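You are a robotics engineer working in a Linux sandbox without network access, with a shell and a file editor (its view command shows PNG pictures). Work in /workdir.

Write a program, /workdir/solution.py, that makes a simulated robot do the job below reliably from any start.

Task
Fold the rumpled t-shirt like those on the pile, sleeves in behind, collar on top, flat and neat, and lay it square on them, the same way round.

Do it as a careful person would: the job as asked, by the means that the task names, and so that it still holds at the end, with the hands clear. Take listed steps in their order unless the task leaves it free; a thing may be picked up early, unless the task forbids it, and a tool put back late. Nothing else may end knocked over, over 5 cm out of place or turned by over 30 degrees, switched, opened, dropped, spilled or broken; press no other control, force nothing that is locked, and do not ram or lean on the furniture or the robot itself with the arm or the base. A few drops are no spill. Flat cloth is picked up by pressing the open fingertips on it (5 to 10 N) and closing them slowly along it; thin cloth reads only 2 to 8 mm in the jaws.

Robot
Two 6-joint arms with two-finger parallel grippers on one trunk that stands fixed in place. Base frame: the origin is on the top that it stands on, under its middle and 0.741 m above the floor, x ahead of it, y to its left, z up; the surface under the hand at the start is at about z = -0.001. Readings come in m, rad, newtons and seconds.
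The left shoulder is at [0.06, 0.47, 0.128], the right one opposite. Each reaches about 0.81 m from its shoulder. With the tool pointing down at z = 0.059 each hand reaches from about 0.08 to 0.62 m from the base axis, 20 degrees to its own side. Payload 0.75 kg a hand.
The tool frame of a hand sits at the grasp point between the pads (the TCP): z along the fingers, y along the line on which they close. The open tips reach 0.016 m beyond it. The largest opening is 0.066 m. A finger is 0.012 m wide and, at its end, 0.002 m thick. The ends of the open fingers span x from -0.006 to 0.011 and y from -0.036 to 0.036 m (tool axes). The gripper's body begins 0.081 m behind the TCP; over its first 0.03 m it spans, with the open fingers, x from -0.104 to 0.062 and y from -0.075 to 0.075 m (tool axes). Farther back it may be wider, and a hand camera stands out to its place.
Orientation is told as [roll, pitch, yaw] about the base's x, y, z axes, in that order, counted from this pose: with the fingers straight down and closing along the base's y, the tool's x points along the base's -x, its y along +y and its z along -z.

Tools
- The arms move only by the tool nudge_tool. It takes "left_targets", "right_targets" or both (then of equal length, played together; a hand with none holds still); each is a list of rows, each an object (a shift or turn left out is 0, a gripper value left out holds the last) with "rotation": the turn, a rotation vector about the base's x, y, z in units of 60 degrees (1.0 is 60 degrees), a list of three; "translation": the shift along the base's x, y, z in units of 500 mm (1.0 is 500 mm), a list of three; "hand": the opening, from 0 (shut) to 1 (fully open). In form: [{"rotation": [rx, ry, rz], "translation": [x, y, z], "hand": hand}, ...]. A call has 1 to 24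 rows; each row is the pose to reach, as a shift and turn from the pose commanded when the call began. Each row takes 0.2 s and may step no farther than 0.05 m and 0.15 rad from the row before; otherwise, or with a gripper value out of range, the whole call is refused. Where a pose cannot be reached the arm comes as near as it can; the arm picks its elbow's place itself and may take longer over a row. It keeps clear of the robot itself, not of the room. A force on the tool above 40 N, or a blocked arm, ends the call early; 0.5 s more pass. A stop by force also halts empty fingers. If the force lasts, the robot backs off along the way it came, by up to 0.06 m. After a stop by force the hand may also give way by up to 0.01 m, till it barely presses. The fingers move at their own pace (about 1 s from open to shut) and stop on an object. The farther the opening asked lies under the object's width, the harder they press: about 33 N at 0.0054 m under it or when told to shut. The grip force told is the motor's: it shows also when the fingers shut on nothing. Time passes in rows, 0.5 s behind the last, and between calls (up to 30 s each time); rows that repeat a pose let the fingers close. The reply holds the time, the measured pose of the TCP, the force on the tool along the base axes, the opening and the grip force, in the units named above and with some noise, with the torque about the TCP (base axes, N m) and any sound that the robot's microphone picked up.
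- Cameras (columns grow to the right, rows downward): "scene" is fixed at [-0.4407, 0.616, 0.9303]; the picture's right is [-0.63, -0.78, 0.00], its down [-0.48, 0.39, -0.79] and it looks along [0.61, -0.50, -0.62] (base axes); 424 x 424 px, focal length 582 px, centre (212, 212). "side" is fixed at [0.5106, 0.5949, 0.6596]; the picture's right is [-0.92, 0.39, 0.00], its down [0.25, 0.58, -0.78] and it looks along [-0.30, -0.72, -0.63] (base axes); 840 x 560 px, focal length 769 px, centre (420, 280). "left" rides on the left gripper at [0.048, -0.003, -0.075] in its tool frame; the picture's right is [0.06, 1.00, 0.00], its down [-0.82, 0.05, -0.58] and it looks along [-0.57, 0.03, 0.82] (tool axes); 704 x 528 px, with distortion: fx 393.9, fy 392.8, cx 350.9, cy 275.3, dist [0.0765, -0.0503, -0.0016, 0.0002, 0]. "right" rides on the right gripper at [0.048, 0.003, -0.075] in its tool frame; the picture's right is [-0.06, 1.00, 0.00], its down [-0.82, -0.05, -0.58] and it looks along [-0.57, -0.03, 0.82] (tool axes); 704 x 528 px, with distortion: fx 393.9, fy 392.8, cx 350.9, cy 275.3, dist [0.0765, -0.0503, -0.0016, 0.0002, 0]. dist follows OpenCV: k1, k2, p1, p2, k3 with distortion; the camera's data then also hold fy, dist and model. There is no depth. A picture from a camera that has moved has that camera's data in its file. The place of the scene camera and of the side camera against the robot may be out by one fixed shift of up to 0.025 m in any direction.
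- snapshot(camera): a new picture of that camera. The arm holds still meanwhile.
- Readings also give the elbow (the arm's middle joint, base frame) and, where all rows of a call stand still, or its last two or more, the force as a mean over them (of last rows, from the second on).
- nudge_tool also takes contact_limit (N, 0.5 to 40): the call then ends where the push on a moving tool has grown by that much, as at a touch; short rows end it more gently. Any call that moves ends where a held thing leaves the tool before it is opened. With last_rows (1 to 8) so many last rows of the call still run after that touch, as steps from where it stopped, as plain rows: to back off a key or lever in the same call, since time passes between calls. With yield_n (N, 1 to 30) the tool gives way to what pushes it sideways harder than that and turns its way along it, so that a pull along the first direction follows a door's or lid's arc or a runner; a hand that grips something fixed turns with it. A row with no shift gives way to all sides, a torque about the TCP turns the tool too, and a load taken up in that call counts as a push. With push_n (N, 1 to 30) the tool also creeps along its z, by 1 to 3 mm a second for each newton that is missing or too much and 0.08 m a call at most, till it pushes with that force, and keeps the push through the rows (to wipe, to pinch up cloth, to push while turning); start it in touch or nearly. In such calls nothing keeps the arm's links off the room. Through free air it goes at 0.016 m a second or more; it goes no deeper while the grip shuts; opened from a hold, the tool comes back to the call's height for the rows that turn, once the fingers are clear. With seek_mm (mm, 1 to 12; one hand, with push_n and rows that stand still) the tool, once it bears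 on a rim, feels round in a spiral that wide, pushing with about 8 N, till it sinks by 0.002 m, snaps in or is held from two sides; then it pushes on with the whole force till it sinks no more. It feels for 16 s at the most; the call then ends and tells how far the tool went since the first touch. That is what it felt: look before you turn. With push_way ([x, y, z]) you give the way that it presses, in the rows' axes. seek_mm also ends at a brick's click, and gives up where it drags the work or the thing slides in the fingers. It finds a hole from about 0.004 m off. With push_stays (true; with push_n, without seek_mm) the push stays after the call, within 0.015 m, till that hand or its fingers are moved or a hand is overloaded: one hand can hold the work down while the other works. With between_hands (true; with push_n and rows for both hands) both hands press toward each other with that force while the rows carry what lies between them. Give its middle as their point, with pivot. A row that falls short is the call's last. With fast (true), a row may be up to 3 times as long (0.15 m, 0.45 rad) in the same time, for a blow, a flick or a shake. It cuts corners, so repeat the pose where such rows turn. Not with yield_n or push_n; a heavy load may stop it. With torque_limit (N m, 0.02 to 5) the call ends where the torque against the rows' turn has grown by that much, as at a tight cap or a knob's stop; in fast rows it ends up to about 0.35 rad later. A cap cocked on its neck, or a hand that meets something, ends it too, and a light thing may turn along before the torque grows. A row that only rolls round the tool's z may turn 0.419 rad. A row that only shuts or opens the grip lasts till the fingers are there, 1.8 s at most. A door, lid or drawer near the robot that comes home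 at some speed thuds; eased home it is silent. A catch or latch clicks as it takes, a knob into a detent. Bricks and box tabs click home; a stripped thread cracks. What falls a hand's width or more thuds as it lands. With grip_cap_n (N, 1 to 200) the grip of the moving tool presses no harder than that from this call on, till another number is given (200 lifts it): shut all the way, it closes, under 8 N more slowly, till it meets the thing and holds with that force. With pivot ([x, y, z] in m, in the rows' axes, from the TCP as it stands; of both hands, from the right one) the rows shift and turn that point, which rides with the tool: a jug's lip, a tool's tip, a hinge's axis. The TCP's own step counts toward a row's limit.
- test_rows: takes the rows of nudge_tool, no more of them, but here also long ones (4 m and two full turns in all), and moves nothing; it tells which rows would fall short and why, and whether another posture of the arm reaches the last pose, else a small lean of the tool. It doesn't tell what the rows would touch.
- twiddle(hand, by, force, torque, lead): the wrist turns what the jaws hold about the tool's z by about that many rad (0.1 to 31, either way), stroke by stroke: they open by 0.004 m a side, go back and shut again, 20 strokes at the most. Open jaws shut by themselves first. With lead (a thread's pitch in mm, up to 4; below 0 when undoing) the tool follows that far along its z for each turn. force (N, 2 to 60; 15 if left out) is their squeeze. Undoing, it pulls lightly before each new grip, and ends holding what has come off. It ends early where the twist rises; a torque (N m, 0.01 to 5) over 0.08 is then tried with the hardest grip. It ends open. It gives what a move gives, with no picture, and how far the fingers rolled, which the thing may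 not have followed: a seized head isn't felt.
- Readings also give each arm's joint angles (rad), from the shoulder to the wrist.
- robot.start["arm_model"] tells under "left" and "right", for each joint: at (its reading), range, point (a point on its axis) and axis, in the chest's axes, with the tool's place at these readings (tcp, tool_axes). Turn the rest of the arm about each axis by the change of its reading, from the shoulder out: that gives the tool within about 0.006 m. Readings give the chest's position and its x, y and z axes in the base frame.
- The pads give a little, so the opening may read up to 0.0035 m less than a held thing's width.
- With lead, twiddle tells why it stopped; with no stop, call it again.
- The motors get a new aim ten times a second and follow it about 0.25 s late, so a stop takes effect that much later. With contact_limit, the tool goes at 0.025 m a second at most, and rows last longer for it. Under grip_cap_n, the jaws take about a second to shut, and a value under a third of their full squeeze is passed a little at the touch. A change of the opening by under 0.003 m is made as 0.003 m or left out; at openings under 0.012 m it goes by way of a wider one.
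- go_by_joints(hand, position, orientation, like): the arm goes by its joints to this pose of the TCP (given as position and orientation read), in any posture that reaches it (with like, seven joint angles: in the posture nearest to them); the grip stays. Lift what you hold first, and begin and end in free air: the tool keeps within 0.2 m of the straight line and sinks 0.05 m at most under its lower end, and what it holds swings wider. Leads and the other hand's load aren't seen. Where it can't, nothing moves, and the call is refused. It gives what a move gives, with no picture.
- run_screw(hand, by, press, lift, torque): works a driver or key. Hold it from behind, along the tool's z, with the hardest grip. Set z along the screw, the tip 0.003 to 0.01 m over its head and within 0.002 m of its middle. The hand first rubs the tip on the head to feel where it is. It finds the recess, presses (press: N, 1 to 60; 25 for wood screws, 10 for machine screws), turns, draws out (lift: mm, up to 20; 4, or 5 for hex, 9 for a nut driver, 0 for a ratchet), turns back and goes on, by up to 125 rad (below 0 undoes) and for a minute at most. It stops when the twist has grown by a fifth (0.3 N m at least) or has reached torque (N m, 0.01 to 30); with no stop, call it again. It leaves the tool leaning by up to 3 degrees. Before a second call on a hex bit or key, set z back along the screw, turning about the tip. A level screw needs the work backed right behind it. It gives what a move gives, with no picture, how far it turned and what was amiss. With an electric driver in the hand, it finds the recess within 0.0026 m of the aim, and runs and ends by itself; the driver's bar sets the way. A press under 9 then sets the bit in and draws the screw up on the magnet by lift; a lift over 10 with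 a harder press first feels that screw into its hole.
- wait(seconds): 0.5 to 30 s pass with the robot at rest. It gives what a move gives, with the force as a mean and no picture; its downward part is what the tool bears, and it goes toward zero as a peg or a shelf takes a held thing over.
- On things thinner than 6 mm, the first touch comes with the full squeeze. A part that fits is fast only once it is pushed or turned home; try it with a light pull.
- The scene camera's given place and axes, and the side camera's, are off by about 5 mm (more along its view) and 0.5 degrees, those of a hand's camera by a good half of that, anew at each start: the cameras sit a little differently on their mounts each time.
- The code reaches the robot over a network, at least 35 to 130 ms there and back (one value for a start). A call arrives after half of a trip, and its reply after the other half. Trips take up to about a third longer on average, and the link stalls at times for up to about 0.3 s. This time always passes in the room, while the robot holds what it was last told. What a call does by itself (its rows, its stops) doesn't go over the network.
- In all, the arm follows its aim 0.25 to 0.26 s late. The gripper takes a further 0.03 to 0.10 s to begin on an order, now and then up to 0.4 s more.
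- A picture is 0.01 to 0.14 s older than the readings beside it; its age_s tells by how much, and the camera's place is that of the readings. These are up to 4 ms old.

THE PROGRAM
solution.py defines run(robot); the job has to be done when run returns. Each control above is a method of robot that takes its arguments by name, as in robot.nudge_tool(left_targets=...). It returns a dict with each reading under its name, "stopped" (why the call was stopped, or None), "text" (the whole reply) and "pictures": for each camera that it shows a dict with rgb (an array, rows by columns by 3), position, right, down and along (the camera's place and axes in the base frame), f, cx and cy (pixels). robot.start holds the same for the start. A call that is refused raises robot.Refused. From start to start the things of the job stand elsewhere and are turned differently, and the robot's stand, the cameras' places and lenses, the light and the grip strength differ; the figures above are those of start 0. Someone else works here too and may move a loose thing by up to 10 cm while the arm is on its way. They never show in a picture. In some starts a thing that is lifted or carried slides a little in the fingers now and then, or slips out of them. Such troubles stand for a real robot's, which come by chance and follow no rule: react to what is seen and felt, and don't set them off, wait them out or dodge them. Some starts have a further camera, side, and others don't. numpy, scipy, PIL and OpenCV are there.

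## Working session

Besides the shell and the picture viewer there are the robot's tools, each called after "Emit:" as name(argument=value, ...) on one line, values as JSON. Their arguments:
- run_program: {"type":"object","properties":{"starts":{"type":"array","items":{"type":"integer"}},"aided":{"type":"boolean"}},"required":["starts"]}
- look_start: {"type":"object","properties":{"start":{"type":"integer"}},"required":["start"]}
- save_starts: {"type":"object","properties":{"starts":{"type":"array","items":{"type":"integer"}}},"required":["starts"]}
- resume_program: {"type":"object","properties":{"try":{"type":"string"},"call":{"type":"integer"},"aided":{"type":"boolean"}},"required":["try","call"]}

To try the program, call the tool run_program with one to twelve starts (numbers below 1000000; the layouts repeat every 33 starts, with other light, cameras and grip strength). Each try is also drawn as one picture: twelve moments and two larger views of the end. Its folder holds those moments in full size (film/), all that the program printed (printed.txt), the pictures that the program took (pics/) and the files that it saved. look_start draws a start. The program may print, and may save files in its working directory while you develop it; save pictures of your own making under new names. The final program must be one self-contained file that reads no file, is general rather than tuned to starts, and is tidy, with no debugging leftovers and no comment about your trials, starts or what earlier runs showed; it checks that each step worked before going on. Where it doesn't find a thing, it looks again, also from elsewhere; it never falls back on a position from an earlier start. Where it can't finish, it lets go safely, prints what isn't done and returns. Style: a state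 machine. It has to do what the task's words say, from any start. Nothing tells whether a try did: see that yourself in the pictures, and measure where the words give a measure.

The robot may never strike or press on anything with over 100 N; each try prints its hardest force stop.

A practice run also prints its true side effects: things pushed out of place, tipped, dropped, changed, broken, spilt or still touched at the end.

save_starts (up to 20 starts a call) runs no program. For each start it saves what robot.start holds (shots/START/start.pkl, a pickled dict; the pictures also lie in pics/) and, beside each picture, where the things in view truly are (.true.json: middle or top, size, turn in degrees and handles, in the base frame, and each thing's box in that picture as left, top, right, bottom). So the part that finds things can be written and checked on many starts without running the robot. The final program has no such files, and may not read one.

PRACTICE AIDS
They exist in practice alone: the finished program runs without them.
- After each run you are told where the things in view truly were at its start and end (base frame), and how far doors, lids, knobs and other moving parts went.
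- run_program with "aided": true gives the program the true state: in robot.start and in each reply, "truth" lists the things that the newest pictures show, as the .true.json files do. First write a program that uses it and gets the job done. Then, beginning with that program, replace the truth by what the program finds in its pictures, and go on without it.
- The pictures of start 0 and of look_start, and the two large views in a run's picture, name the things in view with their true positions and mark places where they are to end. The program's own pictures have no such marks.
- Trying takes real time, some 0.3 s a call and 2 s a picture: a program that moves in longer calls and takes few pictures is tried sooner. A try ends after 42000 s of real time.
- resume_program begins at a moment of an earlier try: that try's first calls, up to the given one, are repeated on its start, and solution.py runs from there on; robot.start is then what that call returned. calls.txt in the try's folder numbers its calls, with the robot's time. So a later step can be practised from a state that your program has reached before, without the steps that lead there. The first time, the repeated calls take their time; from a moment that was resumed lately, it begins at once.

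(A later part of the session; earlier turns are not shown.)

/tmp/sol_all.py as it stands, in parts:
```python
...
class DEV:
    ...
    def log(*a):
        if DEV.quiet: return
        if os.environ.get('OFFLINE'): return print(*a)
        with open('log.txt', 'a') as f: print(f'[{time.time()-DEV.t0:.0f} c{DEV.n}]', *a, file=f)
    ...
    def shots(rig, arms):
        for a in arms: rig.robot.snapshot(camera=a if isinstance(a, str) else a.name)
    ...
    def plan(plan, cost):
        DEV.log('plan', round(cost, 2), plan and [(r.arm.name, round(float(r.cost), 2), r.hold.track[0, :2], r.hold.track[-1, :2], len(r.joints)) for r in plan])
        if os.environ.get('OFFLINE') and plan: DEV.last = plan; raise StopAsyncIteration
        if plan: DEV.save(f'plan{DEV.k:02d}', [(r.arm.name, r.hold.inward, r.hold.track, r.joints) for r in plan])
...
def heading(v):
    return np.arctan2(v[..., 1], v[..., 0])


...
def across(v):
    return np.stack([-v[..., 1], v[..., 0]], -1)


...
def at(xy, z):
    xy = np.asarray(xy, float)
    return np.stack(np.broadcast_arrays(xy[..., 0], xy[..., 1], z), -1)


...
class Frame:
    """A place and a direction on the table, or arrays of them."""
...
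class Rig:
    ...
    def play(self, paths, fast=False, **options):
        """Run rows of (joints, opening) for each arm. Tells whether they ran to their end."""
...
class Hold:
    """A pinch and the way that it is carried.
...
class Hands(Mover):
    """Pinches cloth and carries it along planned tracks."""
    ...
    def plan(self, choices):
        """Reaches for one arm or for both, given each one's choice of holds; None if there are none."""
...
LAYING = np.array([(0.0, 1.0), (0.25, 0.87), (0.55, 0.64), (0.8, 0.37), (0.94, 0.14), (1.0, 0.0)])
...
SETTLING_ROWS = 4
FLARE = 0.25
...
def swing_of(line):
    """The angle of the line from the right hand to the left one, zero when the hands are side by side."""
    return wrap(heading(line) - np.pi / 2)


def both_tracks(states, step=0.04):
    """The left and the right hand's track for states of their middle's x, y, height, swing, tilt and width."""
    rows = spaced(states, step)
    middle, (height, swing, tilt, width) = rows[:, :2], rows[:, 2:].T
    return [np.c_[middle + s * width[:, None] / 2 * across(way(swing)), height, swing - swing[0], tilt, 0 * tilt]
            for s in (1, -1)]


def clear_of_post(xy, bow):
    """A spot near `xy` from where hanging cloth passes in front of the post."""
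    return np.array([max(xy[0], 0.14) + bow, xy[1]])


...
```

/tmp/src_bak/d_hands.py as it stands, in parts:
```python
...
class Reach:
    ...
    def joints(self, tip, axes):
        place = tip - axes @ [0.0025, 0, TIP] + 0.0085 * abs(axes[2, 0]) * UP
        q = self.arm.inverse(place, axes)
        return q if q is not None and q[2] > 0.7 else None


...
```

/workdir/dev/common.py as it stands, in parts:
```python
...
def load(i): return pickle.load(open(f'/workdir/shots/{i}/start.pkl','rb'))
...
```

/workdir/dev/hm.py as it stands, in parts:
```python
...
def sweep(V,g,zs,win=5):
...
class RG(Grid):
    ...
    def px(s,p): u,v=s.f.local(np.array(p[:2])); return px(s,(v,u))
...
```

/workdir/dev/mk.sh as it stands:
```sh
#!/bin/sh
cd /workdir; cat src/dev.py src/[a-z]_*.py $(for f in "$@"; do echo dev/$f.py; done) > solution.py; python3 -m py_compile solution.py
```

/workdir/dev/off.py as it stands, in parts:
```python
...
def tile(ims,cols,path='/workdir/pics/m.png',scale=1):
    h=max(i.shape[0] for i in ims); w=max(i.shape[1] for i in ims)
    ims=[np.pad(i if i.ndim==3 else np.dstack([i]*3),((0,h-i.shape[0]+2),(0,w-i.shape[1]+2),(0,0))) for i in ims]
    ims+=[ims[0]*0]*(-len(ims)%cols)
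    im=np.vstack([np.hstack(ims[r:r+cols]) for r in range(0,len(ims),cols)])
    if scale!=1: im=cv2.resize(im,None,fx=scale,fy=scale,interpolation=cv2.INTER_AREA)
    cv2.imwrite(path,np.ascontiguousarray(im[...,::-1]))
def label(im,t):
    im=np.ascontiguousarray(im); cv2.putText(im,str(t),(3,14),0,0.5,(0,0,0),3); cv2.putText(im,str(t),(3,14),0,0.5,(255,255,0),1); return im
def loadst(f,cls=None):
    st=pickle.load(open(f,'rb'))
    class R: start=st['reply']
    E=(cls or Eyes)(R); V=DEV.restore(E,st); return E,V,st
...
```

View /workdir/pics/m.png

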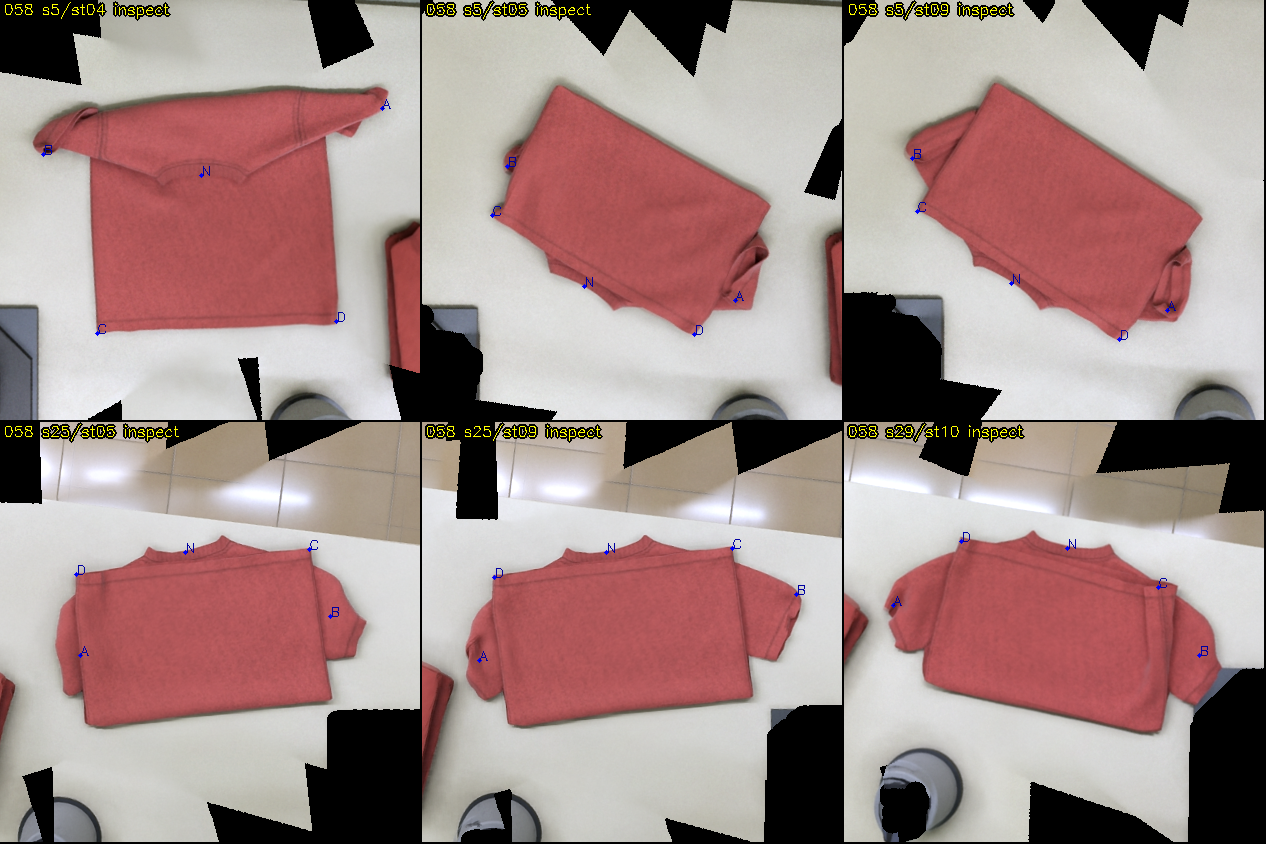

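```bash
cd /workdir/dev; ls; cat x.py; cat var.sh; cat fl.py; ls ../runs/058_start31 ../runs/058_start31/film; tail -22 ../runs/058_start31/moves.txt | cut -c1-260
```

```text
cal1.py
cal2.py
common.py
crop.py
dry.py
dryx.py
e1.py
e10.py
e11.py
e12.py
e13.py
e2.py
e3.py
e4.py
e5.py
e6.py
e7.py
e8.py
e9.py
ed.py
eh.py
ev.py
fl.py
gr.py
hm.py
kin.py
last.sh
layouts.pkl
lg.sh
lib0.py
mk.sh
mont.py
off.py
p1.py
p2.py
p3.py
p4.py
queue.txt
sc.py
show.py
sl.py
sol.py
t1.py
t10.py
t11.py
t12.py
t13.py
t14.py
t15.py
t16.py
t17.py
t18.py
t19.py
t2.py
t3.py
t4.py
t5.py
t6.py
t7.py
t8.py
t9.py
var.sh
var.txt
x.py
x2.py

def _pop():
    if os.environ.get('OFFLINE'): return eval(os.environ.get('VAR', '{}'))
    L = open('/workdir/dev/queue.txt').read().strip().split('\n'); open('/workdir/dev/queue.txt', 'w').write('\n'.join(L[1:] or L)); DEV.log('VAR', L[0]); return eval(L[0])
VAR = _pop()
def _carry(self, plan):
    n = len(plan[0].joints); cuts = [2] + [n - k for k in VAR.get('film', [])] + [n]
    for a, b in zip(cuts, cuts[1:]):
        ok = self.play({r.arm: [(q, 0.0) for q in r.joints[a:b]] for r in plan})
        if VAR.get('film'): DEV.shots(self, ['side', 'scene'])
    return ok
Hands.carry = _carry

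def stacking(start, length, pile, side, tilt, bow):
    G = VAR.get
    half, inset, diag, drag = G('half', 0.055), G('inset', 0.017), G('diag', 0.0), G('drag', 0.01)
    wide = 2 * half + G('stretch', 0.0)
    goal = Frame(pile.centre - length / 2 * pile.up, pile.up)
    if G('collar'):
        start, goal, side = Frame(start(0, length), -start.up), Frame(goal(0, length), -goal.up), -side
    first, last = swing_of(side * across(start.up)), swing_of(-side * across(goal.up))
    lift = G('lift', ((inset, 0, tilt), (0.05, 0.09, tilt), (0.12, 0.16, tilt / 2), (0.18, 0.2, 0), (0.18, 0.26, 0)))
    R = length - inset
    lay = [(length + drag + 0.01, R + 0.055, 0)] * (SETTLING_ROWS + 3) + [
        (G('end', inset) + (length + drag - G('end', inset)) * (1 - s), G('low', 0.065) + (R + 0.03 - G('low', 0.065)) * h, G('slant', -1.0) * s)
        for s, h in G('path', LAYING)]
    states = [(*start(0, v), z, first, slant, 2 * half) for v, z, slant in lift]
    states.append((*clear_of_post((start(0, 0.18) + goal(0, length)) / 2, bow), 0.28, (first + last) / 2, 0, wide))
    states += [(*goal(0, v), z, last, slant, wide) for v, z, slant in lay]
    tracks = both_tracks(states, side * G('splay', 0.6), 0.035)
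    holds = []
    for s, track in zip((1, -1), tracks):
        k = np.minimum(np.maximum.accumulate(track[:, 2]) / 0.2, 1)
        track[:, 3] += s * side * diag * k
        track[:, 5] *= k + (1 - k) * G('splay0', 1.0)
        holds.append(Hold(heading(start.up) - s * side * diag, track, opening=G('opening', 0.046), slack=0.0, stiffness=0.3))
    return holds
#!/bin/bash
# var.sh run,run,.. : film + heightmaps
cd /workdir/dev; python3 crop.py $1 ${2:-scene}; cp ../pics/m.png ../pics/m2.png; fs=""; n=0; for r in ${1//,/ }; do fs="$fs $(ls ../runs/${r}*/st*.pkl | tail -1)"; n=$((n+1)); done; python3 hm.py $n $fs; python3 - <<EOP
import cv2,numpy as np
a=cv2.imread('../pics/m2.png');b=cv2.imread('../pics/m.png')
w=b.shape[1]//$n;h=b.shape[0]//2
c=np.vstack([np.hstack([b[:h,k*w:(k+1)*w],b[h:,k*w:(k+1)*w]]) for k in range($n)])
cv2.imwrite('../pics/m.png',cv2.resize(np.hstack([a,c]),None,fx=0.78,fy=0.78,interpolation=cv2.INTER_AREA))
EOP
from off import *
# fl.py plan files: closing-axis angle to the packet's length at pinch / hang / release
for f in sys.argv[1:]:
    P=pickle.load(open(f,'rb')); E,V,st=loadst(f.replace('plan','st')) if os.path.exists(f.replace('plan','st')) else (None,)*3
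    P=sorted(P); line=lambda k:unit(at(P[0][2][k,:2]-P[1][2][k,:2],0))
    for (n,inw,tr,Q),s in zip(P,(1,-1)):
        a=Arm(n,s); out=[]; hang=np.flatnonzero(norm(np.diff(tr[:,:3],axis=0))<1e-6)[-1]
        for k in (0,hang,(hang+len(tr))//2,len(tr)-1):
            p,R=a.forward(Q[k+1]); L=s*line(k); y=R[:,1]; 
            # direction of the line to the other hand, in tool axes
            d=R.T@-L; d[:2]*=np.sign((R.T@-L)[0]); out.append('%s tilt %.2f'%(np.round(d,2),np.arctan2(R[:,2]@np.cross(UP,line(k)),-R[2,2])))
        print(f[8:20],n[0],*out,sep=' | ')
../runs/058_start31:
calls.txt
film
film.png
log.txt
moves.txt
pics
plan01.pkl
plan02.pkl
plan03.pkl
plan04.pkl
plan05.pkl
plan06.pkl
plan07.pkl
printed.txt
solution.py
st01.pkl
st02.pkl
st03.pkl
st04.pkl
st05.pkl
st06.pkl
st07.pkl
st08.pkl

../runs/058_start31/film:
00_0s.png
01_18s.png
02_46s.png
03_68s.png
04_87s.png
05_120s.png
06_146s.png
07_194s.png
08_231s.png
09_275s.png
10_344s.png
11_398s.png
[1037 c189] t 328.3 9 {} | l [0.229 0.032 0.302] err [ 2.  1. -9.] F [-7.5, 11.0, -7.6] op 1.00 0.0658 0.0
[1039 c191] t 329.8 4 {} | l [0.227 0.036 0.292] err [  4.  -3. -15.] F [8.1, -12.3, 5.8] op 1.00 0.0658 0.2
[1042 c192] t 335.1 24 {} | l [0.258 0.103 0.315] err [  2.  -2. -11.] F [2.8, -8.4, 3.6] op 1.00 0.0658 0.0
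[1043 c194] t 336.6 4 {} | l [0.397 0.09  0.314] err [ -2.   1. -11.] F [-4.8, 8.5, -5.1] op 1.00 0.0658 0.0
[1047 c196] t 341.4 21 {} | l [0.278 0.387 0.238] err [ 1. -1. -3.] F [5.7, -2.1, 2.8] op 1.00 0.0658 0.0
[1048 c197] t 343.6 8 {} | r [ 0.324 -0.074  0.315] err [ 2. -2. -9.] F [-9.4, -8.6, -6.2] op 1.00 0.0658 0.0
[1050 c199] t 345.8 8 {} | r [ 0.278 -0.374  0.239] err [ 1.  2. -3.] F [3.9, 2.2, 4.0] op 1.00 0.0658 0.0
[1053 c200] t 350.7 18 {} | r [ 0.191 -0.342  0.086] err [ 0. -0. -0.] F [0.2, -0.2, 2.9] op 0.67 0.0437 0.1 | l [ 0.106 -0.206  0.099] err [ -1.   5. -15.] F [0.0, 15.3, -0.2] op 0.67 0.0437 0.0
[1061 c203] t 352.2 4 {} | r [ 0.19  -0.344  0.025] err [ 0. -0.  0.] F [0.1, 0.7, 3.1] op 0.67 0.0437 0.0 | l [ 0.105 -0.205  0.038] err [-0.  3. -9.] F [0.7, -1.3, 3.9] op 0.67 0.0437 0.1
[1083 c204] t 354.2 7 {'push_n': 5, 'push_way': [0, 0, -1]} | r [ 0.19  -0.344  0.025] err [-0. -0. -8.] F [0.8, 1.6, 2.7] op 0.67 0.0437 0.1 | l [ 0.105 -0.205  0.038] err [  0.   2. -18.] F [-0.7, 7.8, 7.6] op 0.67 0.0437 0.1
[1113 c207] t 355.9 1 {} | r [ 0.19  -0.344  0.013] err [-0.  1.  4.] F [2.2, 0.5, 3.7] op 0.00 0.007 24.3 | l [ 0.105 -0.205  0.016] err [4. 1. 3.] F [0.8, 3.9, 4.9] op 0.00 0.0067 32.7
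[1179 c208] t 359.6 15 {} | r [ 0.279 -0.177  0.292] err [ 4. -0. -4.] F [7.4, 2.8, 1.6] op 0.00 0.0067 23.2 | l [ 0.232 -0.01   0.295] err [ -2.  -4. -10.] F [2.2, -9.2, 2.2] op 0.00 0.0062 33.0
[1261 c209] t 365.0 24 {} | r [ 0.404 -0.051  0.072] err [-6. -1. -5.] F [-7.4, -3.4, 2.5] op 0.00 0.0062 21.8 | l [0.42  0.126 0.063] err [-7. -1. -3.] F [-10.0, 3.0, 2.7] op 0.00 0.0058 32.9
[1341 c210] t 371.1 4 {} | r [ 0.426 -0.092  0.13 ] err [ -6.   0. -17.] F [0.3, 0.3, -5.0] op 0.45 0.0302 0.1 | l [0.453 0.16  0.119] err [ -5.  -0. -19.] F [0.4, 0.2, -5.2] op 0.45 0.0298 0.1
[1347 c211] t 376.1 22 {} | l [0.278 0.387 0.238] err [1. 1. 1.] F [5.7, -1.0, 3.4] op 1.00 0.0658 0.0 | r [ 0.278 -0.374  0.239] err [2. 3. 1.] F [4.5, 3.5, 3.4] op 1.00 0.066 0.1
[1349 c214] t 380.1 9 {} | l [0.227 0.033 0.302] err [ 2. -0. -8.] F [-6.9, 11.7, -7.3] op 1.00 0.0658 0.0
[1351 c216] t 381.5 4 {} | l [0.225 0.035 0.293] err [  5.  -3. -16.] F [8.1, -13.5, 7.2] op 1.00 0.0658 0.0
[1354 c217] t 386.9 24 {} | l [0.258 0.103 0.315] err [  1.  -2. -11.] F [2.3, -8.3, 2.6] op 1.00 0.0658 0.0
[1355 c219] t 388.4 4 {} | l [0.397 0.087 0.313] err [ -1.   1. -10.] F [-5.4, 7.4, -5.1] op 1.00 0.0658 0.1
[1359 c221] t 393.2 21 {} | l [0.278 0.387 0.238] err [ 2. -2. -3.] F [4.7, -2.9, 2.3] op 1.00 0.0658 0.1
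[1360 c222] t 395.4 8 {} | r [ 0.321 -0.077  0.314] err [ 2. -1. -8.] F [-10.0, -9.6, -9.0] op 1.00 0.066 0.1
[1362 c224] t 397.6 8 {} | r [ 0.278 -0.374  0.239] err [ 0.  4. -4.] F [4.0, 2.8, 2.8] op 1.00 0.066 0.1
```

```bash
cd /workdir/dev && ls ../shots/*/pics/*side.png | cut -d/ -f3 | sort -n | tr '\n' ' '; cat crop.py; cat > p5.py <<'EOF'

def _pop():
    if os.environ.get('OFFLINE'): return eval(os.environ.get('VAR', '{}'))
    L = open('/workdir/dev/queue.txt').read().strip().split('\n'); open('/workdir/dev/queue.txt', 'w').write('\n'.join(L[1:] or L)); DEV.log('VAR', L[0]); return eval(L[0])
VAR = _pop(); G = VAR.get
def _carry(self, plan):
    n = len(plan[0].joints); cuts = [2] + [n - k for k in VAR.get('film', [])] + [n]
    for a, b in zip(cuts, cuts[1:]):
        ok = self.play({r.arm: [(q, 0.0) for q in r.joints[a:b]] for r in plan})
        if VAR.get('film'): DEV.shots(self, G('cams', ['side', 'scene']))
    return ok
Hands.carry = _carry

def stacking(start, size, pile, side, bow, short):
    (width, length), inset = size, 0.015
    goal = Frame(pile.centre - (length / 2 - G('shift', 0.006) + short / 4) * pile.up, pile.up)
    first, last = swing_of(side * across(start.up)), swing_of(-side * across(goal.up))
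    apart, taut, top = width - 2 * inset, width - 2 * inset + 0.012, length + G('top', 0.015)
    lift = ((inset, 0, 0.3), (0.05, 0.09, 0.3), (0.12, 0.16, 0.15), (0.18, 0.2, 0), (0.18, 0.26, 0))
    share, height = np.array(G('path', LAYING)).T
    low = G('low', 0.065)
    lay = np.c_[inset + (length + G('more', -0.005) - 0.75 * short) * (1 - share), low + (top - low) * height, -G('slant', 1.0) * share]
    lay = np.vstack([[lay[0, 0], top + 0.025, 0]] * (SETTLING_ROWS + 3) + [lay])
    if G('pull'):
        lay[:, 0] += G('pull'); lay = np.vstack([lay, lay[-1] - [G('pull'), 0, 0]])
    states = [(*start(0, v), z, first, slant, apart) for v, z, slant in lift]
    states.append((*clear_of_post((start(0, 0.18) + goal(0, length)) / 2, bow), 0.28, (first + last) / 2, 0, taut))
    aside = 0.4 * short * np.sign(-pile.centre[1] * pile.up[0])
    states += [(*goal(aside * v / length, v), z, last, min(slant, -20 * short), taut) for v, z, slant in lay]

    def hold(track, sign, slant, splay):
        risen = np.minimum(np.maximum.accumulate(track[:, 2]) / 0.2, 1)
        more = np.c_[np.zeros((len(track), 3)), slant * risen, 0 * risen, splay + (1 - risen) * (FLARE - slant)]
        return Hold(heading(start.up) - sign * slant, track + sign * more, cost=0.5 * abs(slant - 0.8),
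                    opening=0.044, stiffness=(0.3, 0.08))

    return [[hold(track, sign, slant, splay) for slant in (0.4, 0.8, 1.1) for splay in (0.55, 0.9, 1.25)]
            for track, sign in zip(both_tracks(states, 0.035), (side, -side))]
EOF
echo "dict(film=[13,10,8,6,4,2])" > queue.txt; ./mk.sh p5
```

```text
0 1 2 3 4 5 6 7 8 9 10 11 12 13 14 15 16 17 18 19 20 21 22 23 24 25 26 27 28 29 30 31 32 from off import *
# crop.py run cams : crops round the pile in fixed cameras
ims=[]
for run in sys.argv[1].split(','):
  E,V,st=loadst(sorted(glob.glob(f'/workdir/runs/{run}*/st*.pkl'))[-1]); n=0
  for cam in sys.argv[2:]:
    fs=sorted(glob.glob(f'/workdir/runs/{run}*/pics/*_{cam}.png')); fs=[f for f in fs if '/000_' not in f]; n=len(fs)
    for f in fs:
        c=json.load(open(f[:-3]+'json')); d=at(E.room.pile.centre,0.13)-c['position']; z=d@c['along']; u,v=c['cx']+c['f']*(d@c['right'])/z,c['cy']+c['f']*(d@c['down'])/z; s=300/(0.4*c['f']/z)
        ims.append(cv2.warpAffine(cv2.imread(f)[...,::-1],np.array([[s,0,150-s*u],[0,s,150-s*v]]),(300,300),flags=cv2.INTER_CUBIC))
tile(ims,n)
```

Emit:
resume_program(try="058_start31", call=188, aided=true)

```text
start 31: the program ran to its end; ended at 405 s after 56 calls; force stops 0; side effects: none; picture: runs/059_start31/film.png
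truly, at the start (base frame, m): red t-shirt middle [0.184, -0.171, 0.019], its own corners (two of the hem, then the upper outer ends) [[0.24, -0.166, 0.0], [0.179, -0.176, -0.001], [0.174, -0.102, -0.001], [0.188, -0.294, -0.001]], the middle of its top edge [0.129, -0.189, -0.001], 22% lying open; cleaner bottle middle [0.494, 0.831, 0.045], turned 83.0 degrees; suede brush middle [0.419, 0.87, 0.014], turned 173.0 degrees
truly, at the end (base frame, m): red t-shirt middle [0.341, 0.048, 0.054], its own corners (two of the hem, then the upper outer ends) [[0.247, -0.001, 0.041], [0.276, 0.119, 0.053], [0.334, 0.078, 0.047], [0.35, -0.014, 0.043]], the middle of its top edge [0.225, 0.052, 0.041], 29% lying open; folded red t-shirt middle [0.316, 0.055, 0.029], turned 84.0 degrees; folded red t-shirt middle [0.306, 0.053, 0.008], turned 82.0 degrees
```

```bash
cd /workdir/dev && python3 ev.py 059 31; python3 crop.py 059 side scene && python3 -c "
import cv2; a=cv2.imread('../pics/m.png'); cv2.imwrite('../pics/m.png',cv2.resize(a,None,fx=0.85,fy=0.85,interpolation=cv2.INTER_AREA))"
```

```text
31 corners [[-89, -122], [90, -121], [-90, 71], [88, 76]] neck [ 9. 87.] mid [ -2. -29.] top 87 seen
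```

View /workdir/pics/m.png

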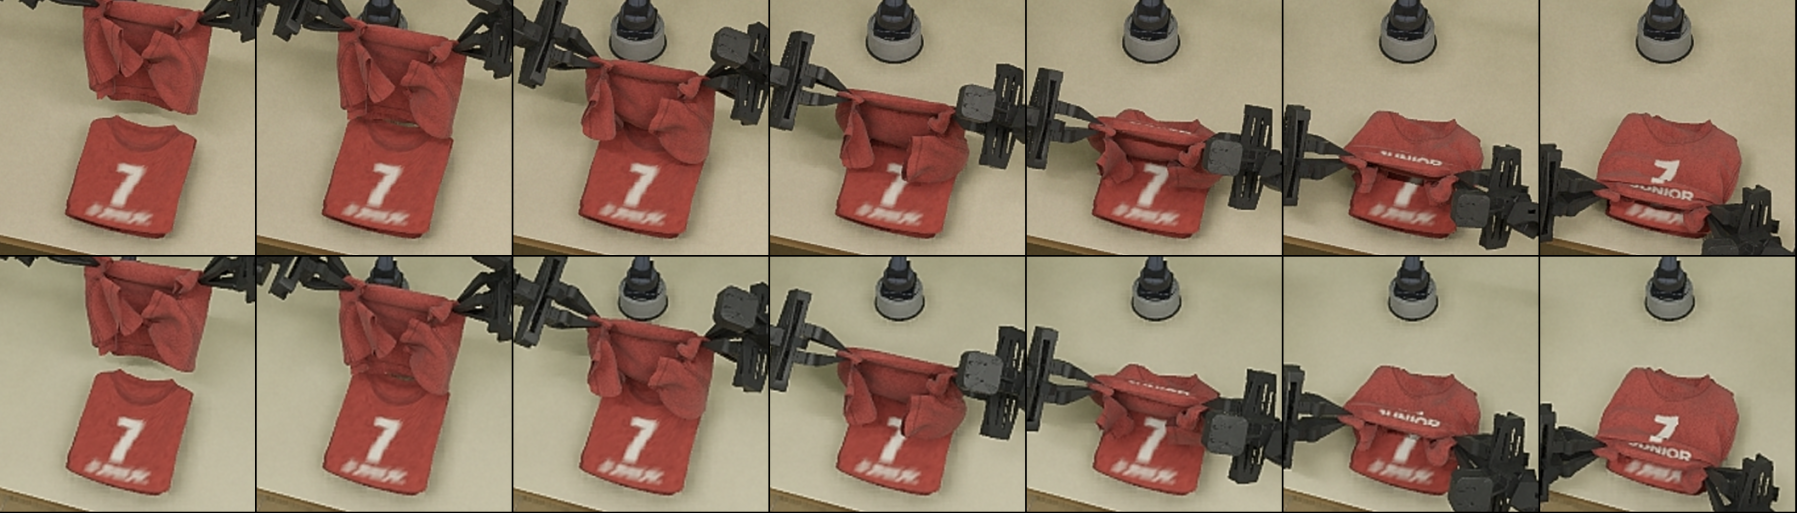

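```bash
cd /workdir/dev && cat > queue.txt <<'EOF'
dict(pull=0.025, shift=0.01)
dict(pull=0.045, shift=0.01)
dict(more=0.04, shift=0.01)
EOF
```

```text
(no output)
```

Emit:
resume_program(try="058_start31", call=188, aided=true)

```text
start 31: the program ran to its end; ended at 397 s after 36 calls; force stops 0; side effects: none; picture: runs/060_start31/film.png
truly, at the start (base frame, m): red t-shirt middle [0.184, -0.171, 0.019], its own corners (two of the hem, then the upper outer ends) [[0.24, -0.166, 0.0], [0.179, -0.176, -0.001], [0.174, -0.102, -0.001], [0.188, -0.294, -0.001]], the middle of its top edge [0.129, -0.189, -0.001], 22% lying open; cleaner bottle middle [0.494, 0.831, 0.045], turned 83.0 degrees; suede brush middle [0.419, 0.87, 0.014], turned 173.0 degrees
truly, at the end (base frame, m): red t-shirt middle [0.33, 0.047, 0.053], its own corners (two of the hem, then the upper outer ends) [[0.24, 0.01, 0.044], [0.261, 0.111, 0.052], [0.302, 0.072, 0.04], [0.342, 0.001, 0.045]], the middle of its top edge [0.212, 0.054, 0.041], 30% lying open; folded red t-shirt middle [0.316, 0.055, 0.029], turned 84.0 degrees; folded red t-shirt middle [0.306, 0.053, 0.008], turned 82.0 degrees
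```

Emit:
resume_program(try="058_start31", call=188, aided=true)

```text
start 31: the program ran to its end; ended at 397 s after 36 calls; force stops 0; side effects: none; picture: runs/061_start31/film.png
truly, at the start (base frame, m): red t-shirt middle [0.184, -0.171, 0.019], its own corners (two of the hem, then the upper outer ends) [[0.24, -0.166, 0.0], [0.179, -0.176, -0.001], [0.174, -0.102, -0.001], [0.188, -0.294, -0.001]], the middle of its top edge [0.129, -0.189, -0.001], 22% lying open; cleaner bottle middle [0.494, 0.831, 0.045], turned 83.0 degrees; suede brush middle [0.419, 0.87, 0.014], turned 173.0 degrees
truly, at the end (base frame, m): red t-shirt middle [0.329, 0.047, 0.054], its own corners (two of the hem, then the upper outer ends) [[0.237, -0.002, 0.043], [0.258, 0.125, 0.054], [0.301, 0.07, 0.043], [0.338, -0.019, 0.046]], the middle of its top edge [0.215, 0.052, 0.041], 29% lying open; folded red t-shirt middle [0.316, 0.055, 0.029], turned 84.0 degrees; folded red t-shirt middle [0.306, 0.053, 0.008], turned 82.0 degrees
```

Emit:
resume_program(try="058_start31", call=188, aided=true)

```text
start 31: the program ran to its end; ended at 400 s after 36 calls; force stops 0; side effects: none; picture: runs/062_start31/film.png
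truly, at the start (base frame, m): red t-shirt middle [0.184, -0.171, 0.019], its own corners (two of the hem, then the upper outer ends) [[0.24, -0.166, 0.0], [0.179, -0.176, -0.001], [0.174, -0.102, -0.001], [0.188, -0.294, -0.001]], the middle of its top edge [0.129, -0.189, -0.001], 22% lying open; cleaner bottle middle [0.494, 0.831, 0.045], turned 83.0 degrees; suede brush middle [0.419, 0.87, 0.014], turned 173.0 degrees
truly, at the end (base frame, m): red t-shirt middle [0.329, 0.051, 0.055], its own corners (two of the hem, then the upper outer ends) [[0.235, 0.006, 0.041], [0.265, 0.086, 0.049], [0.336, 0.081, 0.04], [0.33, -0.025, 0.045]], the middle of its top edge [0.209, 0.052, 0.042], 30% lying open; folded red t-shirt middle [0.316, 0.055, 0.029], turned 84.0 degrees; folded red t-shirt middle [0.306, 0.053, 0.008], turned 82.0 degrees
```

```bash
cd /workdir/dev && for r in 060 061 062; do python3 ev.py $r 31; done; python3 hm.py 4 $(for r in 059 060 061 062; do ls ../runs/${r}*/st*.pkl | tail -1; done)
```

```text
31 corners [[-89, -112], [97, -114], [-107, 69], [93, 79]] neck [  8. 100.] mid [  0. -18.] top 84 seen
31 corners [[-92, -103], [91, -115], [-100, 76], [96, 76]] neck [10. 96.] mid [  0. -17.] top 85 seen
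31 corners [[-88, -111], [88, -113], [-97, 82], [93, 79]] neck [ 10. 102.] mid [ -4. -17.] top 88 seen
```

View /workdir/pics/m.png

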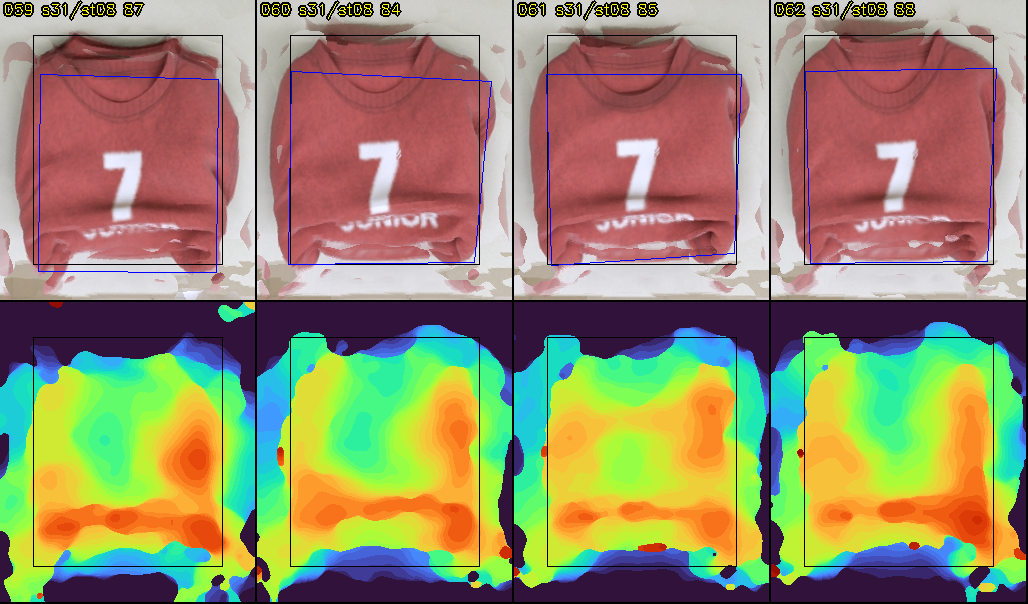

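```bash
cd /workdir/dev && R=../runs/058_start; python3 fl.py ${R}31/plan07.pkl ${R}15/plan07.pkl ${R}25/plan15.pkl ${R}10/plan15.pkl ${R}6/plan09.pkl ${R}8/plan08.pkl ${R}12/plan10.pkl ${R}19/plan08.pkl; cat > t20.py <<'EOF'
from off import *
ims=[]
E,V,st=loadst(sorted(glob.glob(f'/workdir/runs/{sys.argv[1]}*/st*.pkl'))[-1])
fs=sorted(glob.glob(f'/workdir/runs/{sys.argv[1]}*/pics/*_side.png')); fs=[f for f in fs if '/000_' not in f]
for f,z0 in zip(fs,np.linspace(0.2,0.05,len(fs))):
    c=json.load(open(f[:-3]+'json')); d=at(E.room.pile.centre+(z0-0.1)*E.room.pile.up,z0)-c['position']; z=d@c['along']; u,v=c['cx']+c['f']*(d@c['right'])/z,c['cy']+c['f']*(d@c['down'])/z; s=420/(0.3*c['f']/z)
    ims.append(cv2.warpAffine(cv2.imread(f)[...,::-1],np.array([[s,0,210-s*u],[0,s,190-s*v]]),(420,380),flags=cv2.INTER_CUBIC))
tile([np.clip(i*1.5,0,255).astype('u1') for i in ims],4)
EOF
python3 t20.py 059
```

```text
058_start31/ | l | [ 0.48 -0.69  0.54] tilt 0.24 | [ 0.62 -0.    0.78] tilt -0.00 | [ 0.62 -0.    0.78] tilt 0.55 | [0.62 0.   0.78] tilt 1.00
058_start31/ | r | [0.48 0.69 0.54] tilt 0.24 | [ 0.62 -0.    0.78] tilt -0.00 | [ 0.62 -0.    0.78] tilt 0.55 | [ 0.62 -0.    0.78] tilt 1.00
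058_start15/ | l | [ 0.66 -0.69  0.31] tilt -0.10 | [0.62 0.   0.78] tilt -0.00 | [ 0.62 -0.    0.78] tilt 0.45 | [ 0.62 -0.    0.78] tilt 1.00
058_start15/ | r | [0.7  0.69 0.21] tilt -0.21 | [0.85 0.   0.52] tilt 0.00 | [0.85 0.   0.52] tilt 0.45 | [ 0.85 -0.    0.52] tilt 1.00
058_start25/ | l | [ 0.58 -0.69  0.44] tilt 0.06 | [ 0.62 -0.    0.78] tilt -0.00 | [ 0.62 -0.    0.78] tilt 0.55 | [0.62 0.   0.78] tilt 1.00
058_start25/ | r | [0.7  0.69 0.21] tilt -0.21 | [ 0.94 -0.    0.34] tilt 0.97 | [ 0.85 -0.    0.52] tilt 0.69 | [ 0.85 -0.    0.52] tilt 1.00
058_start10/ | l | [0.7  0.69 0.21] tilt 0.21 | [ 0.85 -0.    0.52] tilt 0.00 | [ 0.83 -0.    0.55] tilt -0.27 | [ 0.94 -0.    0.35] tilt 0.03
058_start10/ | r | [ 0.58 -0.69  0.44] tilt -0.06 | [ 0.62 -0.    0.78] tilt -0.00 | [ 0.6 -0.   0.8] tilt -0.39 | [ 0.82 -0.    0.57] tilt -0.14
058_start6/p | l | [0.7  0.69 0.21] tilt 0.21 | [ 0.73 -0.    0.68] tilt 0.00 | [ 0.82 -0.    0.57] tilt -0.09 | [ 0.9  -0.    0.43] tilt 0.20
058_start6/p | r | [ 0.7  -0.37  0.62] tilt 0.01 | [0.86 0.   0.52] tilt -0.01 | [0.86 0.   0.52] tilt -0.44 | [ 0.94 -0.    0.34] tilt -0.99
058_start8/p | l | [0.58 0.69 0.44] tilt -0.06 | [0.46 0.   0.89] tilt -0.34 | [0.66 0.   0.75] tilt -0.27 | [0.87 0.   0.48] tilt 0.03
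058_start8/p | r | [ 0.7  -0.69  0.21] tilt 0.21 | [ 0.9  -0.    0.44] tilt -0.22 | [ 0.9  -0.    0.44] tilt -0.38 | [ 0.85 -0.    0.52] tilt -1.00
058_start12/ | l | [0.7  0.69 0.21] tilt 0.21 | [0.85 0.   0.52] tilt -0.00 | [0.83 0.   0.56] tilt -0.37 | [0.9  0.   0.44] tilt -0.13
058_start12/ | r | [ 0.58 -0.69  0.44] tilt -0.06 | [0.62 0.   0.78] tilt 0.00 | [0.63 0.   0.78] tilt -0.54 | [ 0.8 -0.   0.6] tilt -0.53
058_start19/ | l | [ 0.46 -0.69  0.57] tilt 0.29 | [ 0.85 -0.    0.52] tilt -0.00 | [0.95 0.   0.31] tilt 0.49 | [ 0.93 -0.   -0.36] tilt 0.77
058_start19/ | r | [0.58 0.69 0.44] tilt 0.06 | [ 0.77 -0.    0.64] tilt 1.03 | [ 0.6 -0.   0.8] tilt 0.60 | [0.3  0.   0.95] tilt 0.94
```

View /workdir/pics/m.png

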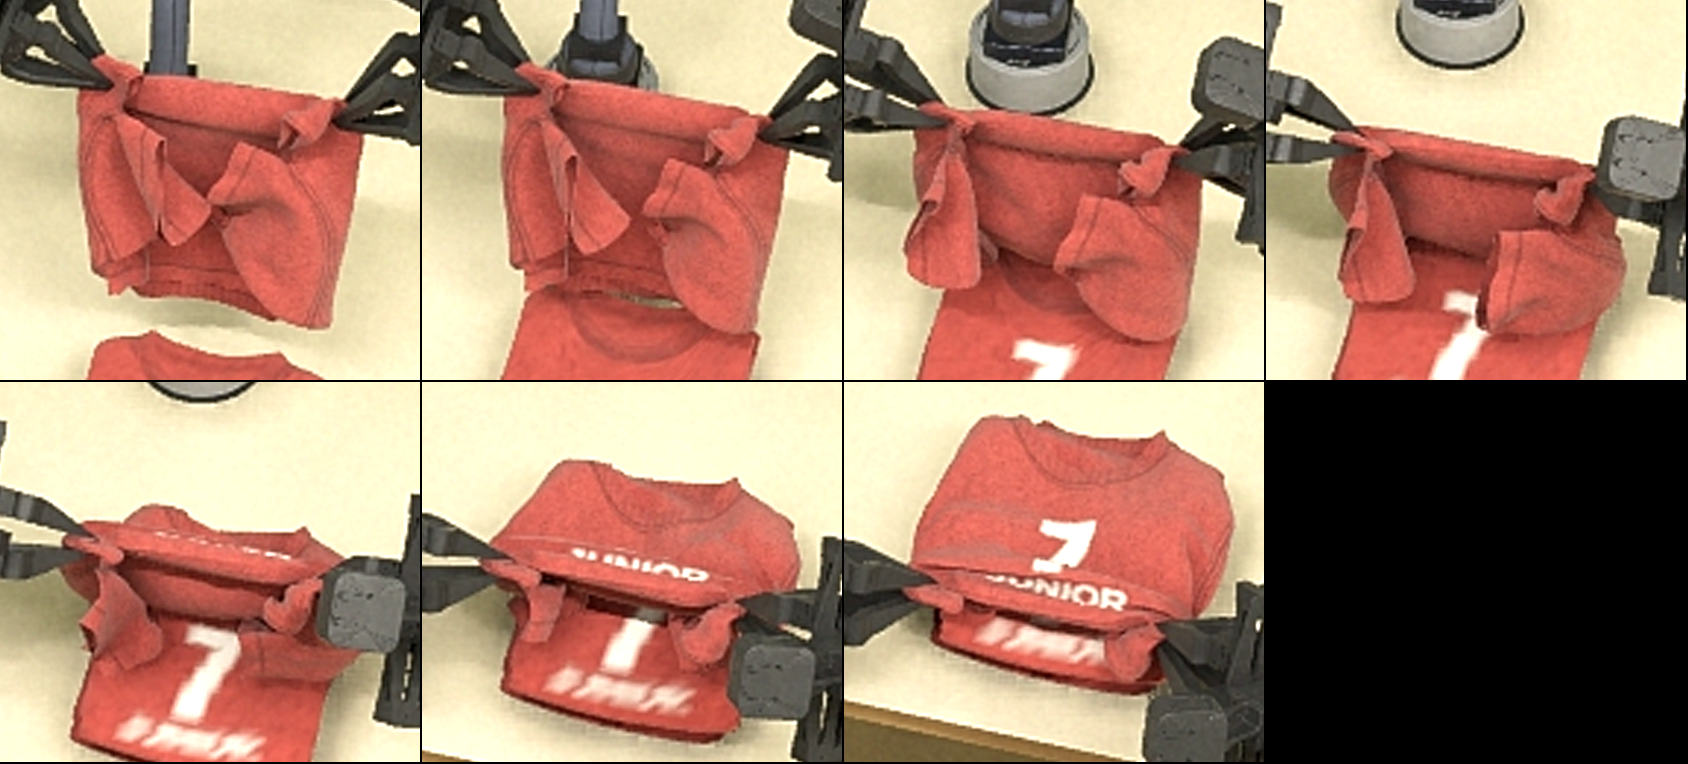

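```bash
cd /workdir/dev && python3 - <<'EOF'
s=open('p5.py').read()
s=s.replace("(width, length), inset = size, 0.015","(width, length), inset, iu = size, G('iv', 0.015), G('iu', 0.015)")
s=s.replace("width - 2 * inset, width - 2 * inset + 0.012,","width - 2 * iu, width - 2 * iu + G('stretch', 0.012),")
s=s.replace("lift = ((inset, 0, 0.3), (0.05, 0.09, 0.3), (0.12, 0.16, 0.15), (0.18, 0.2, 0), (0.18, 0.26, 0))","lift = ((inset, 0, G('t0', 0.3)), *G('lift', ((0.05, 0.09, 0.3), (0.12, 0.16, 0.15), (0.18, 0.2, 0), (0.18, 0.26, 0))))")
s=s.replace("states = [(*start(0, v), z, first, slant, apart) for","states = [(*start(0, v), z, first, slant, taut if z and G('early') else apart) for")
s=s.replace("for slant in (0.4, 0.8, 1.1) for splay in (0.55, 0.9, 1.25)","for slant in G('slants', (0.4, 0.8, 1.1)) for splay in G('splays', (0.55, 0.9, 1.25))")
s=s.replace("opening=0.044","opening=G('opening', 0.044)").replace("(FLARE - slant)","(G('flare', FLARE) - slant)").replace("track[:, 2]) / 0.2, 1)","track[:, 2]) / G('risen', 0.2), 1)")
s=s.replace("G('shift', 0.006)","G('shift', 0.01)").replace("G('more', -0.005)","G('more', 0.025)")
s=s.replace("if VAR.get('film'): DEV.shots(self, G('cams', ['side', 'scene']))","if b < n: DEV.shots(self, G('cams', ['side']))").replace("VAR.get('film', [])","VAR.get('film', [14])")
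open('p5.py','w').write(s)
EOF
cat > v2.py <<'EOF'
from hm import *
# v2.py runs... : hang picture, final ortho, final height map
A=[];B=[];Cc=[]
for run in sys.argv[1:]:
    f=sorted(glob.glob(f'/workdir/runs/{run}*/st*.pkl'))[-1]; E,V,st=loadst(f); P=E.room.pile
    fs=[x for x in sorted(glob.glob(f'/workdir/runs/{run}*/pics/*_side.png')) if '/000_' not in x]
    if fs:
        c=json.load(open(fs[0][:-3]+'json')); d=at(P.centre+0.13*P.up,0.17)-c['position']; z=d@c['along']; u,v=c['cx']+c['f']*(d@c['right'])/z,c['cy']+c['f']*(d@c['down'])/z; s=255/(0.28*c['f']/z)
        Cc.append(np.clip(1.5*cv2.warpAffine(cv2.imread(fs[0])[...,::-1],np.array([[s,0,127-s*u],[0,s,150-s*v]]),(255,300),flags=cv2.INTER_CUBIC),0,255).astype('u1'))
    g=RG(P.centre,P.up,0.15,0.001); H,C=sweep(V,g,E.room.table+np.arange(0,0.1,0.002))
    im=np.clip(C*220,0,255).astype('u1').copy(); h=cv2.applyColorMap(np.clip((H-E.room.table-0.03)/0.07*255,0,255).astype('u1'),cv2.COLORMAP_TURBO)[...,::-1].copy()
    for i in (im,h): cv2.rectangle(i,px(g,(0.1145,0.0945)),px(g,(-0.1145,-0.0945)),(0,0,0))
    A.append(label(im,run+' %d'%(st['truth']['top_z']*1e3-E.room.table*1e3 if st['truth'] else 0)));B.append(h)
tile(Cc+A+B,len(A))
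EOF
cat > queue.txt <<'EOF'
dict(early=1, stretch=0.018, risen=0.09)
dict(iv=0.006)
dict(lift=((0.015, 0.08, 0.0), (0.04, 0.16, 0), (0.1, 0.22, 0), (0.18, 0.26, 0)))
dict(slants=(1.2,), splays=(0.95,1.25), iv=0.011, iu=0.018)
EOF
./mk.sh p5
```

```text
(no output)
```

Emit:
resume_program(try="058_start31", call=188, aided=true)

```text
start 31: the program ran to its end; ended at 397 s after 38 calls; force stops 0; side effects: none; picture: runs/063_start31/film.png
truly, at the start (base frame, m): red t-shirt middle [0.184, -0.171, 0.019], its own corners (two of the hem, then the upper outer ends) [[0.24, -0.166, 0.0], [0.179, -0.176, -0.001], [0.174, -0.102, -0.001], [0.188, -0.294, -0.001]], the middle of its top edge [0.129, -0.189, -0.001], 22% lying open; cleaner bottle middle [0.494, 0.831, 0.045], turned 83.0 degrees; suede brush middle [0.419, 0.87, 0.014], turned 173.0 degrees
truly, at the end (base frame, m): red t-shirt middle [0.33, 0.049, 0.055], its own corners (two of the hem, then the upper outer ends) [[0.238, 0.009, 0.043], [0.26, 0.113, 0.05], [0.32, 0.065, 0.04], [0.335, -0.022, 0.044]], the middle of its top edge [0.212, 0.056, 0.042], 29% lying open; folded red t-shirt middle [0.316, 0.055, 0.029], turned 84.0 degrees; folded red t-shirt middle [0.306, 0.053, 0.008], turned 82.0 degrees
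```

Emit:
resume_program(try="058_start31", call=188, aided=true)

```text
start 31: the program ran to its end; ended at 396 s after 38 calls; force stops 0; side effects: none; picture: runs/064_start31/film.png
truly, at the start (base frame, m): red t-shirt middle [0.184, -0.171, 0.019], its own corners (two of the hem, then the upper outer ends) [[0.24, -0.166, 0.0], [0.179, -0.176, -0.001], [0.174, -0.102, -0.001], [0.188, -0.294, -0.001]], the middle of its top edge [0.129, -0.189, -0.001], 22% lying open; cleaner bottle middle [0.494, 0.831, 0.045], turned 83.0 degrees; suede brush middle [0.419, 0.87, 0.014], turned 173.0 degrees
truly, at the end (base frame, m): red t-shirt middle [0.328, 0.052, 0.055], its own corners (two of the hem, then the upper outer ends) [[0.229, 0.016, 0.045], [0.257, 0.11, 0.054], [0.32, 0.083, 0.04], [0.344, -0.022, 0.043]], the middle of its top edge [0.208, 0.061, 0.046], 29% lying open; folded red t-shirt middle [0.316, 0.055, 0.029], turned 84.0 degrees; folded red t-shirt middle [0.306, 0.053, 0.008], turned 82.0 degrees
```

Emit:
resume_program(try="058_start31", call=188, aided=true)

```text
start 31: the program ran to its end; ended at 402 s after 38 calls; force stops 0; side effects: none; picture: runs/065_start31/film.png
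truly, at the start (base frame, m): red t-shirt middle [0.184, -0.171, 0.019], its own corners (two of the hem, then the upper outer ends) [[0.24, -0.166, 0.0], [0.179, -0.176, -0.001], [0.174, -0.102, -0.001], [0.188, -0.294, -0.001]], the middle of its top edge [0.129, -0.189, -0.001], 22% lying open; cleaner bottle middle [0.494, 0.831, 0.045], turned 83.0 degrees; suede brush middle [0.419, 0.87, 0.014], turned 173.0 degrees
truly, at the end (base frame, m): red t-shirt middle [0.331, 0.051, 0.054], its own corners (two of the hem, then the upper outer ends) [[0.24, 0.002, 0.04], [0.259, 0.12, 0.051], [0.331, 0.087, 0.04], [0.337, -0.02, 0.047]], the middle of its top edge [0.212, 0.055, 0.042], 30% lying open; folded red t-shirt middle [0.316, 0.055, 0.029], turned 84.0 degrees; folded red t-shirt middle [0.306, 0.053, 0.008], turned 82.0 degrees
```

Emit:
resume_program(try="058_start31", call=188, aided=true)

```text
start 31: the program ran to its end; ended at 399 s after 38 calls; force stops 0; side effects: none; picture: runs/066_start31/film.png
truly, at the start (base frame, m): red t-shirt middle [0.184, -0.171, 0.019], its own corners (two of the hem, then the upper outer ends) [[0.24, -0.166, 0.0], [0.179, -0.176, -0.001], [0.174, -0.102, -0.001], [0.188, -0.294, -0.001]], the middle of its top edge [0.129, -0.189, -0.001], 22% lying open; cleaner bottle middle [0.494, 0.831, 0.045], turned 83.0 degrees; suede brush middle [0.419, 0.87, 0.014], turned 173.0 degrees
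truly, at the end (base frame, m): red t-shirt middle [0.326, 0.054, 0.053], its own corners (two of the hem, then the upper outer ends) [[0.234, 0.011, 0.042], [0.258, 0.126, 0.047], [0.295, 0.116, 0.04], [0.305, -0.046, 0.036]], the middle of its top edge [0.205, 0.06, 0.04], 31% lying open; folded red t-shirt middle [0.316, 0.055, 0.029], turned 84.0 degrees; folded red t-shirt middle [0.306, 0.053, 0.008], turned 82.0 degrees
```

```bash
cd /workdir/dev && grep -h "pinch\|CRASH" ../runs/06[3-6]*/log.txt; python3 v2.py 063 064 065 066
```

```text
[60 c207] pinch 0 [0.0072, 0.0067]
[53 c207] pinch 0 [0.0058, 0.0055]
[63 c207] pinch 0 [0.007, 0.0067]
[61 c207] pinch 0 [0.0072, 0.0072]
```

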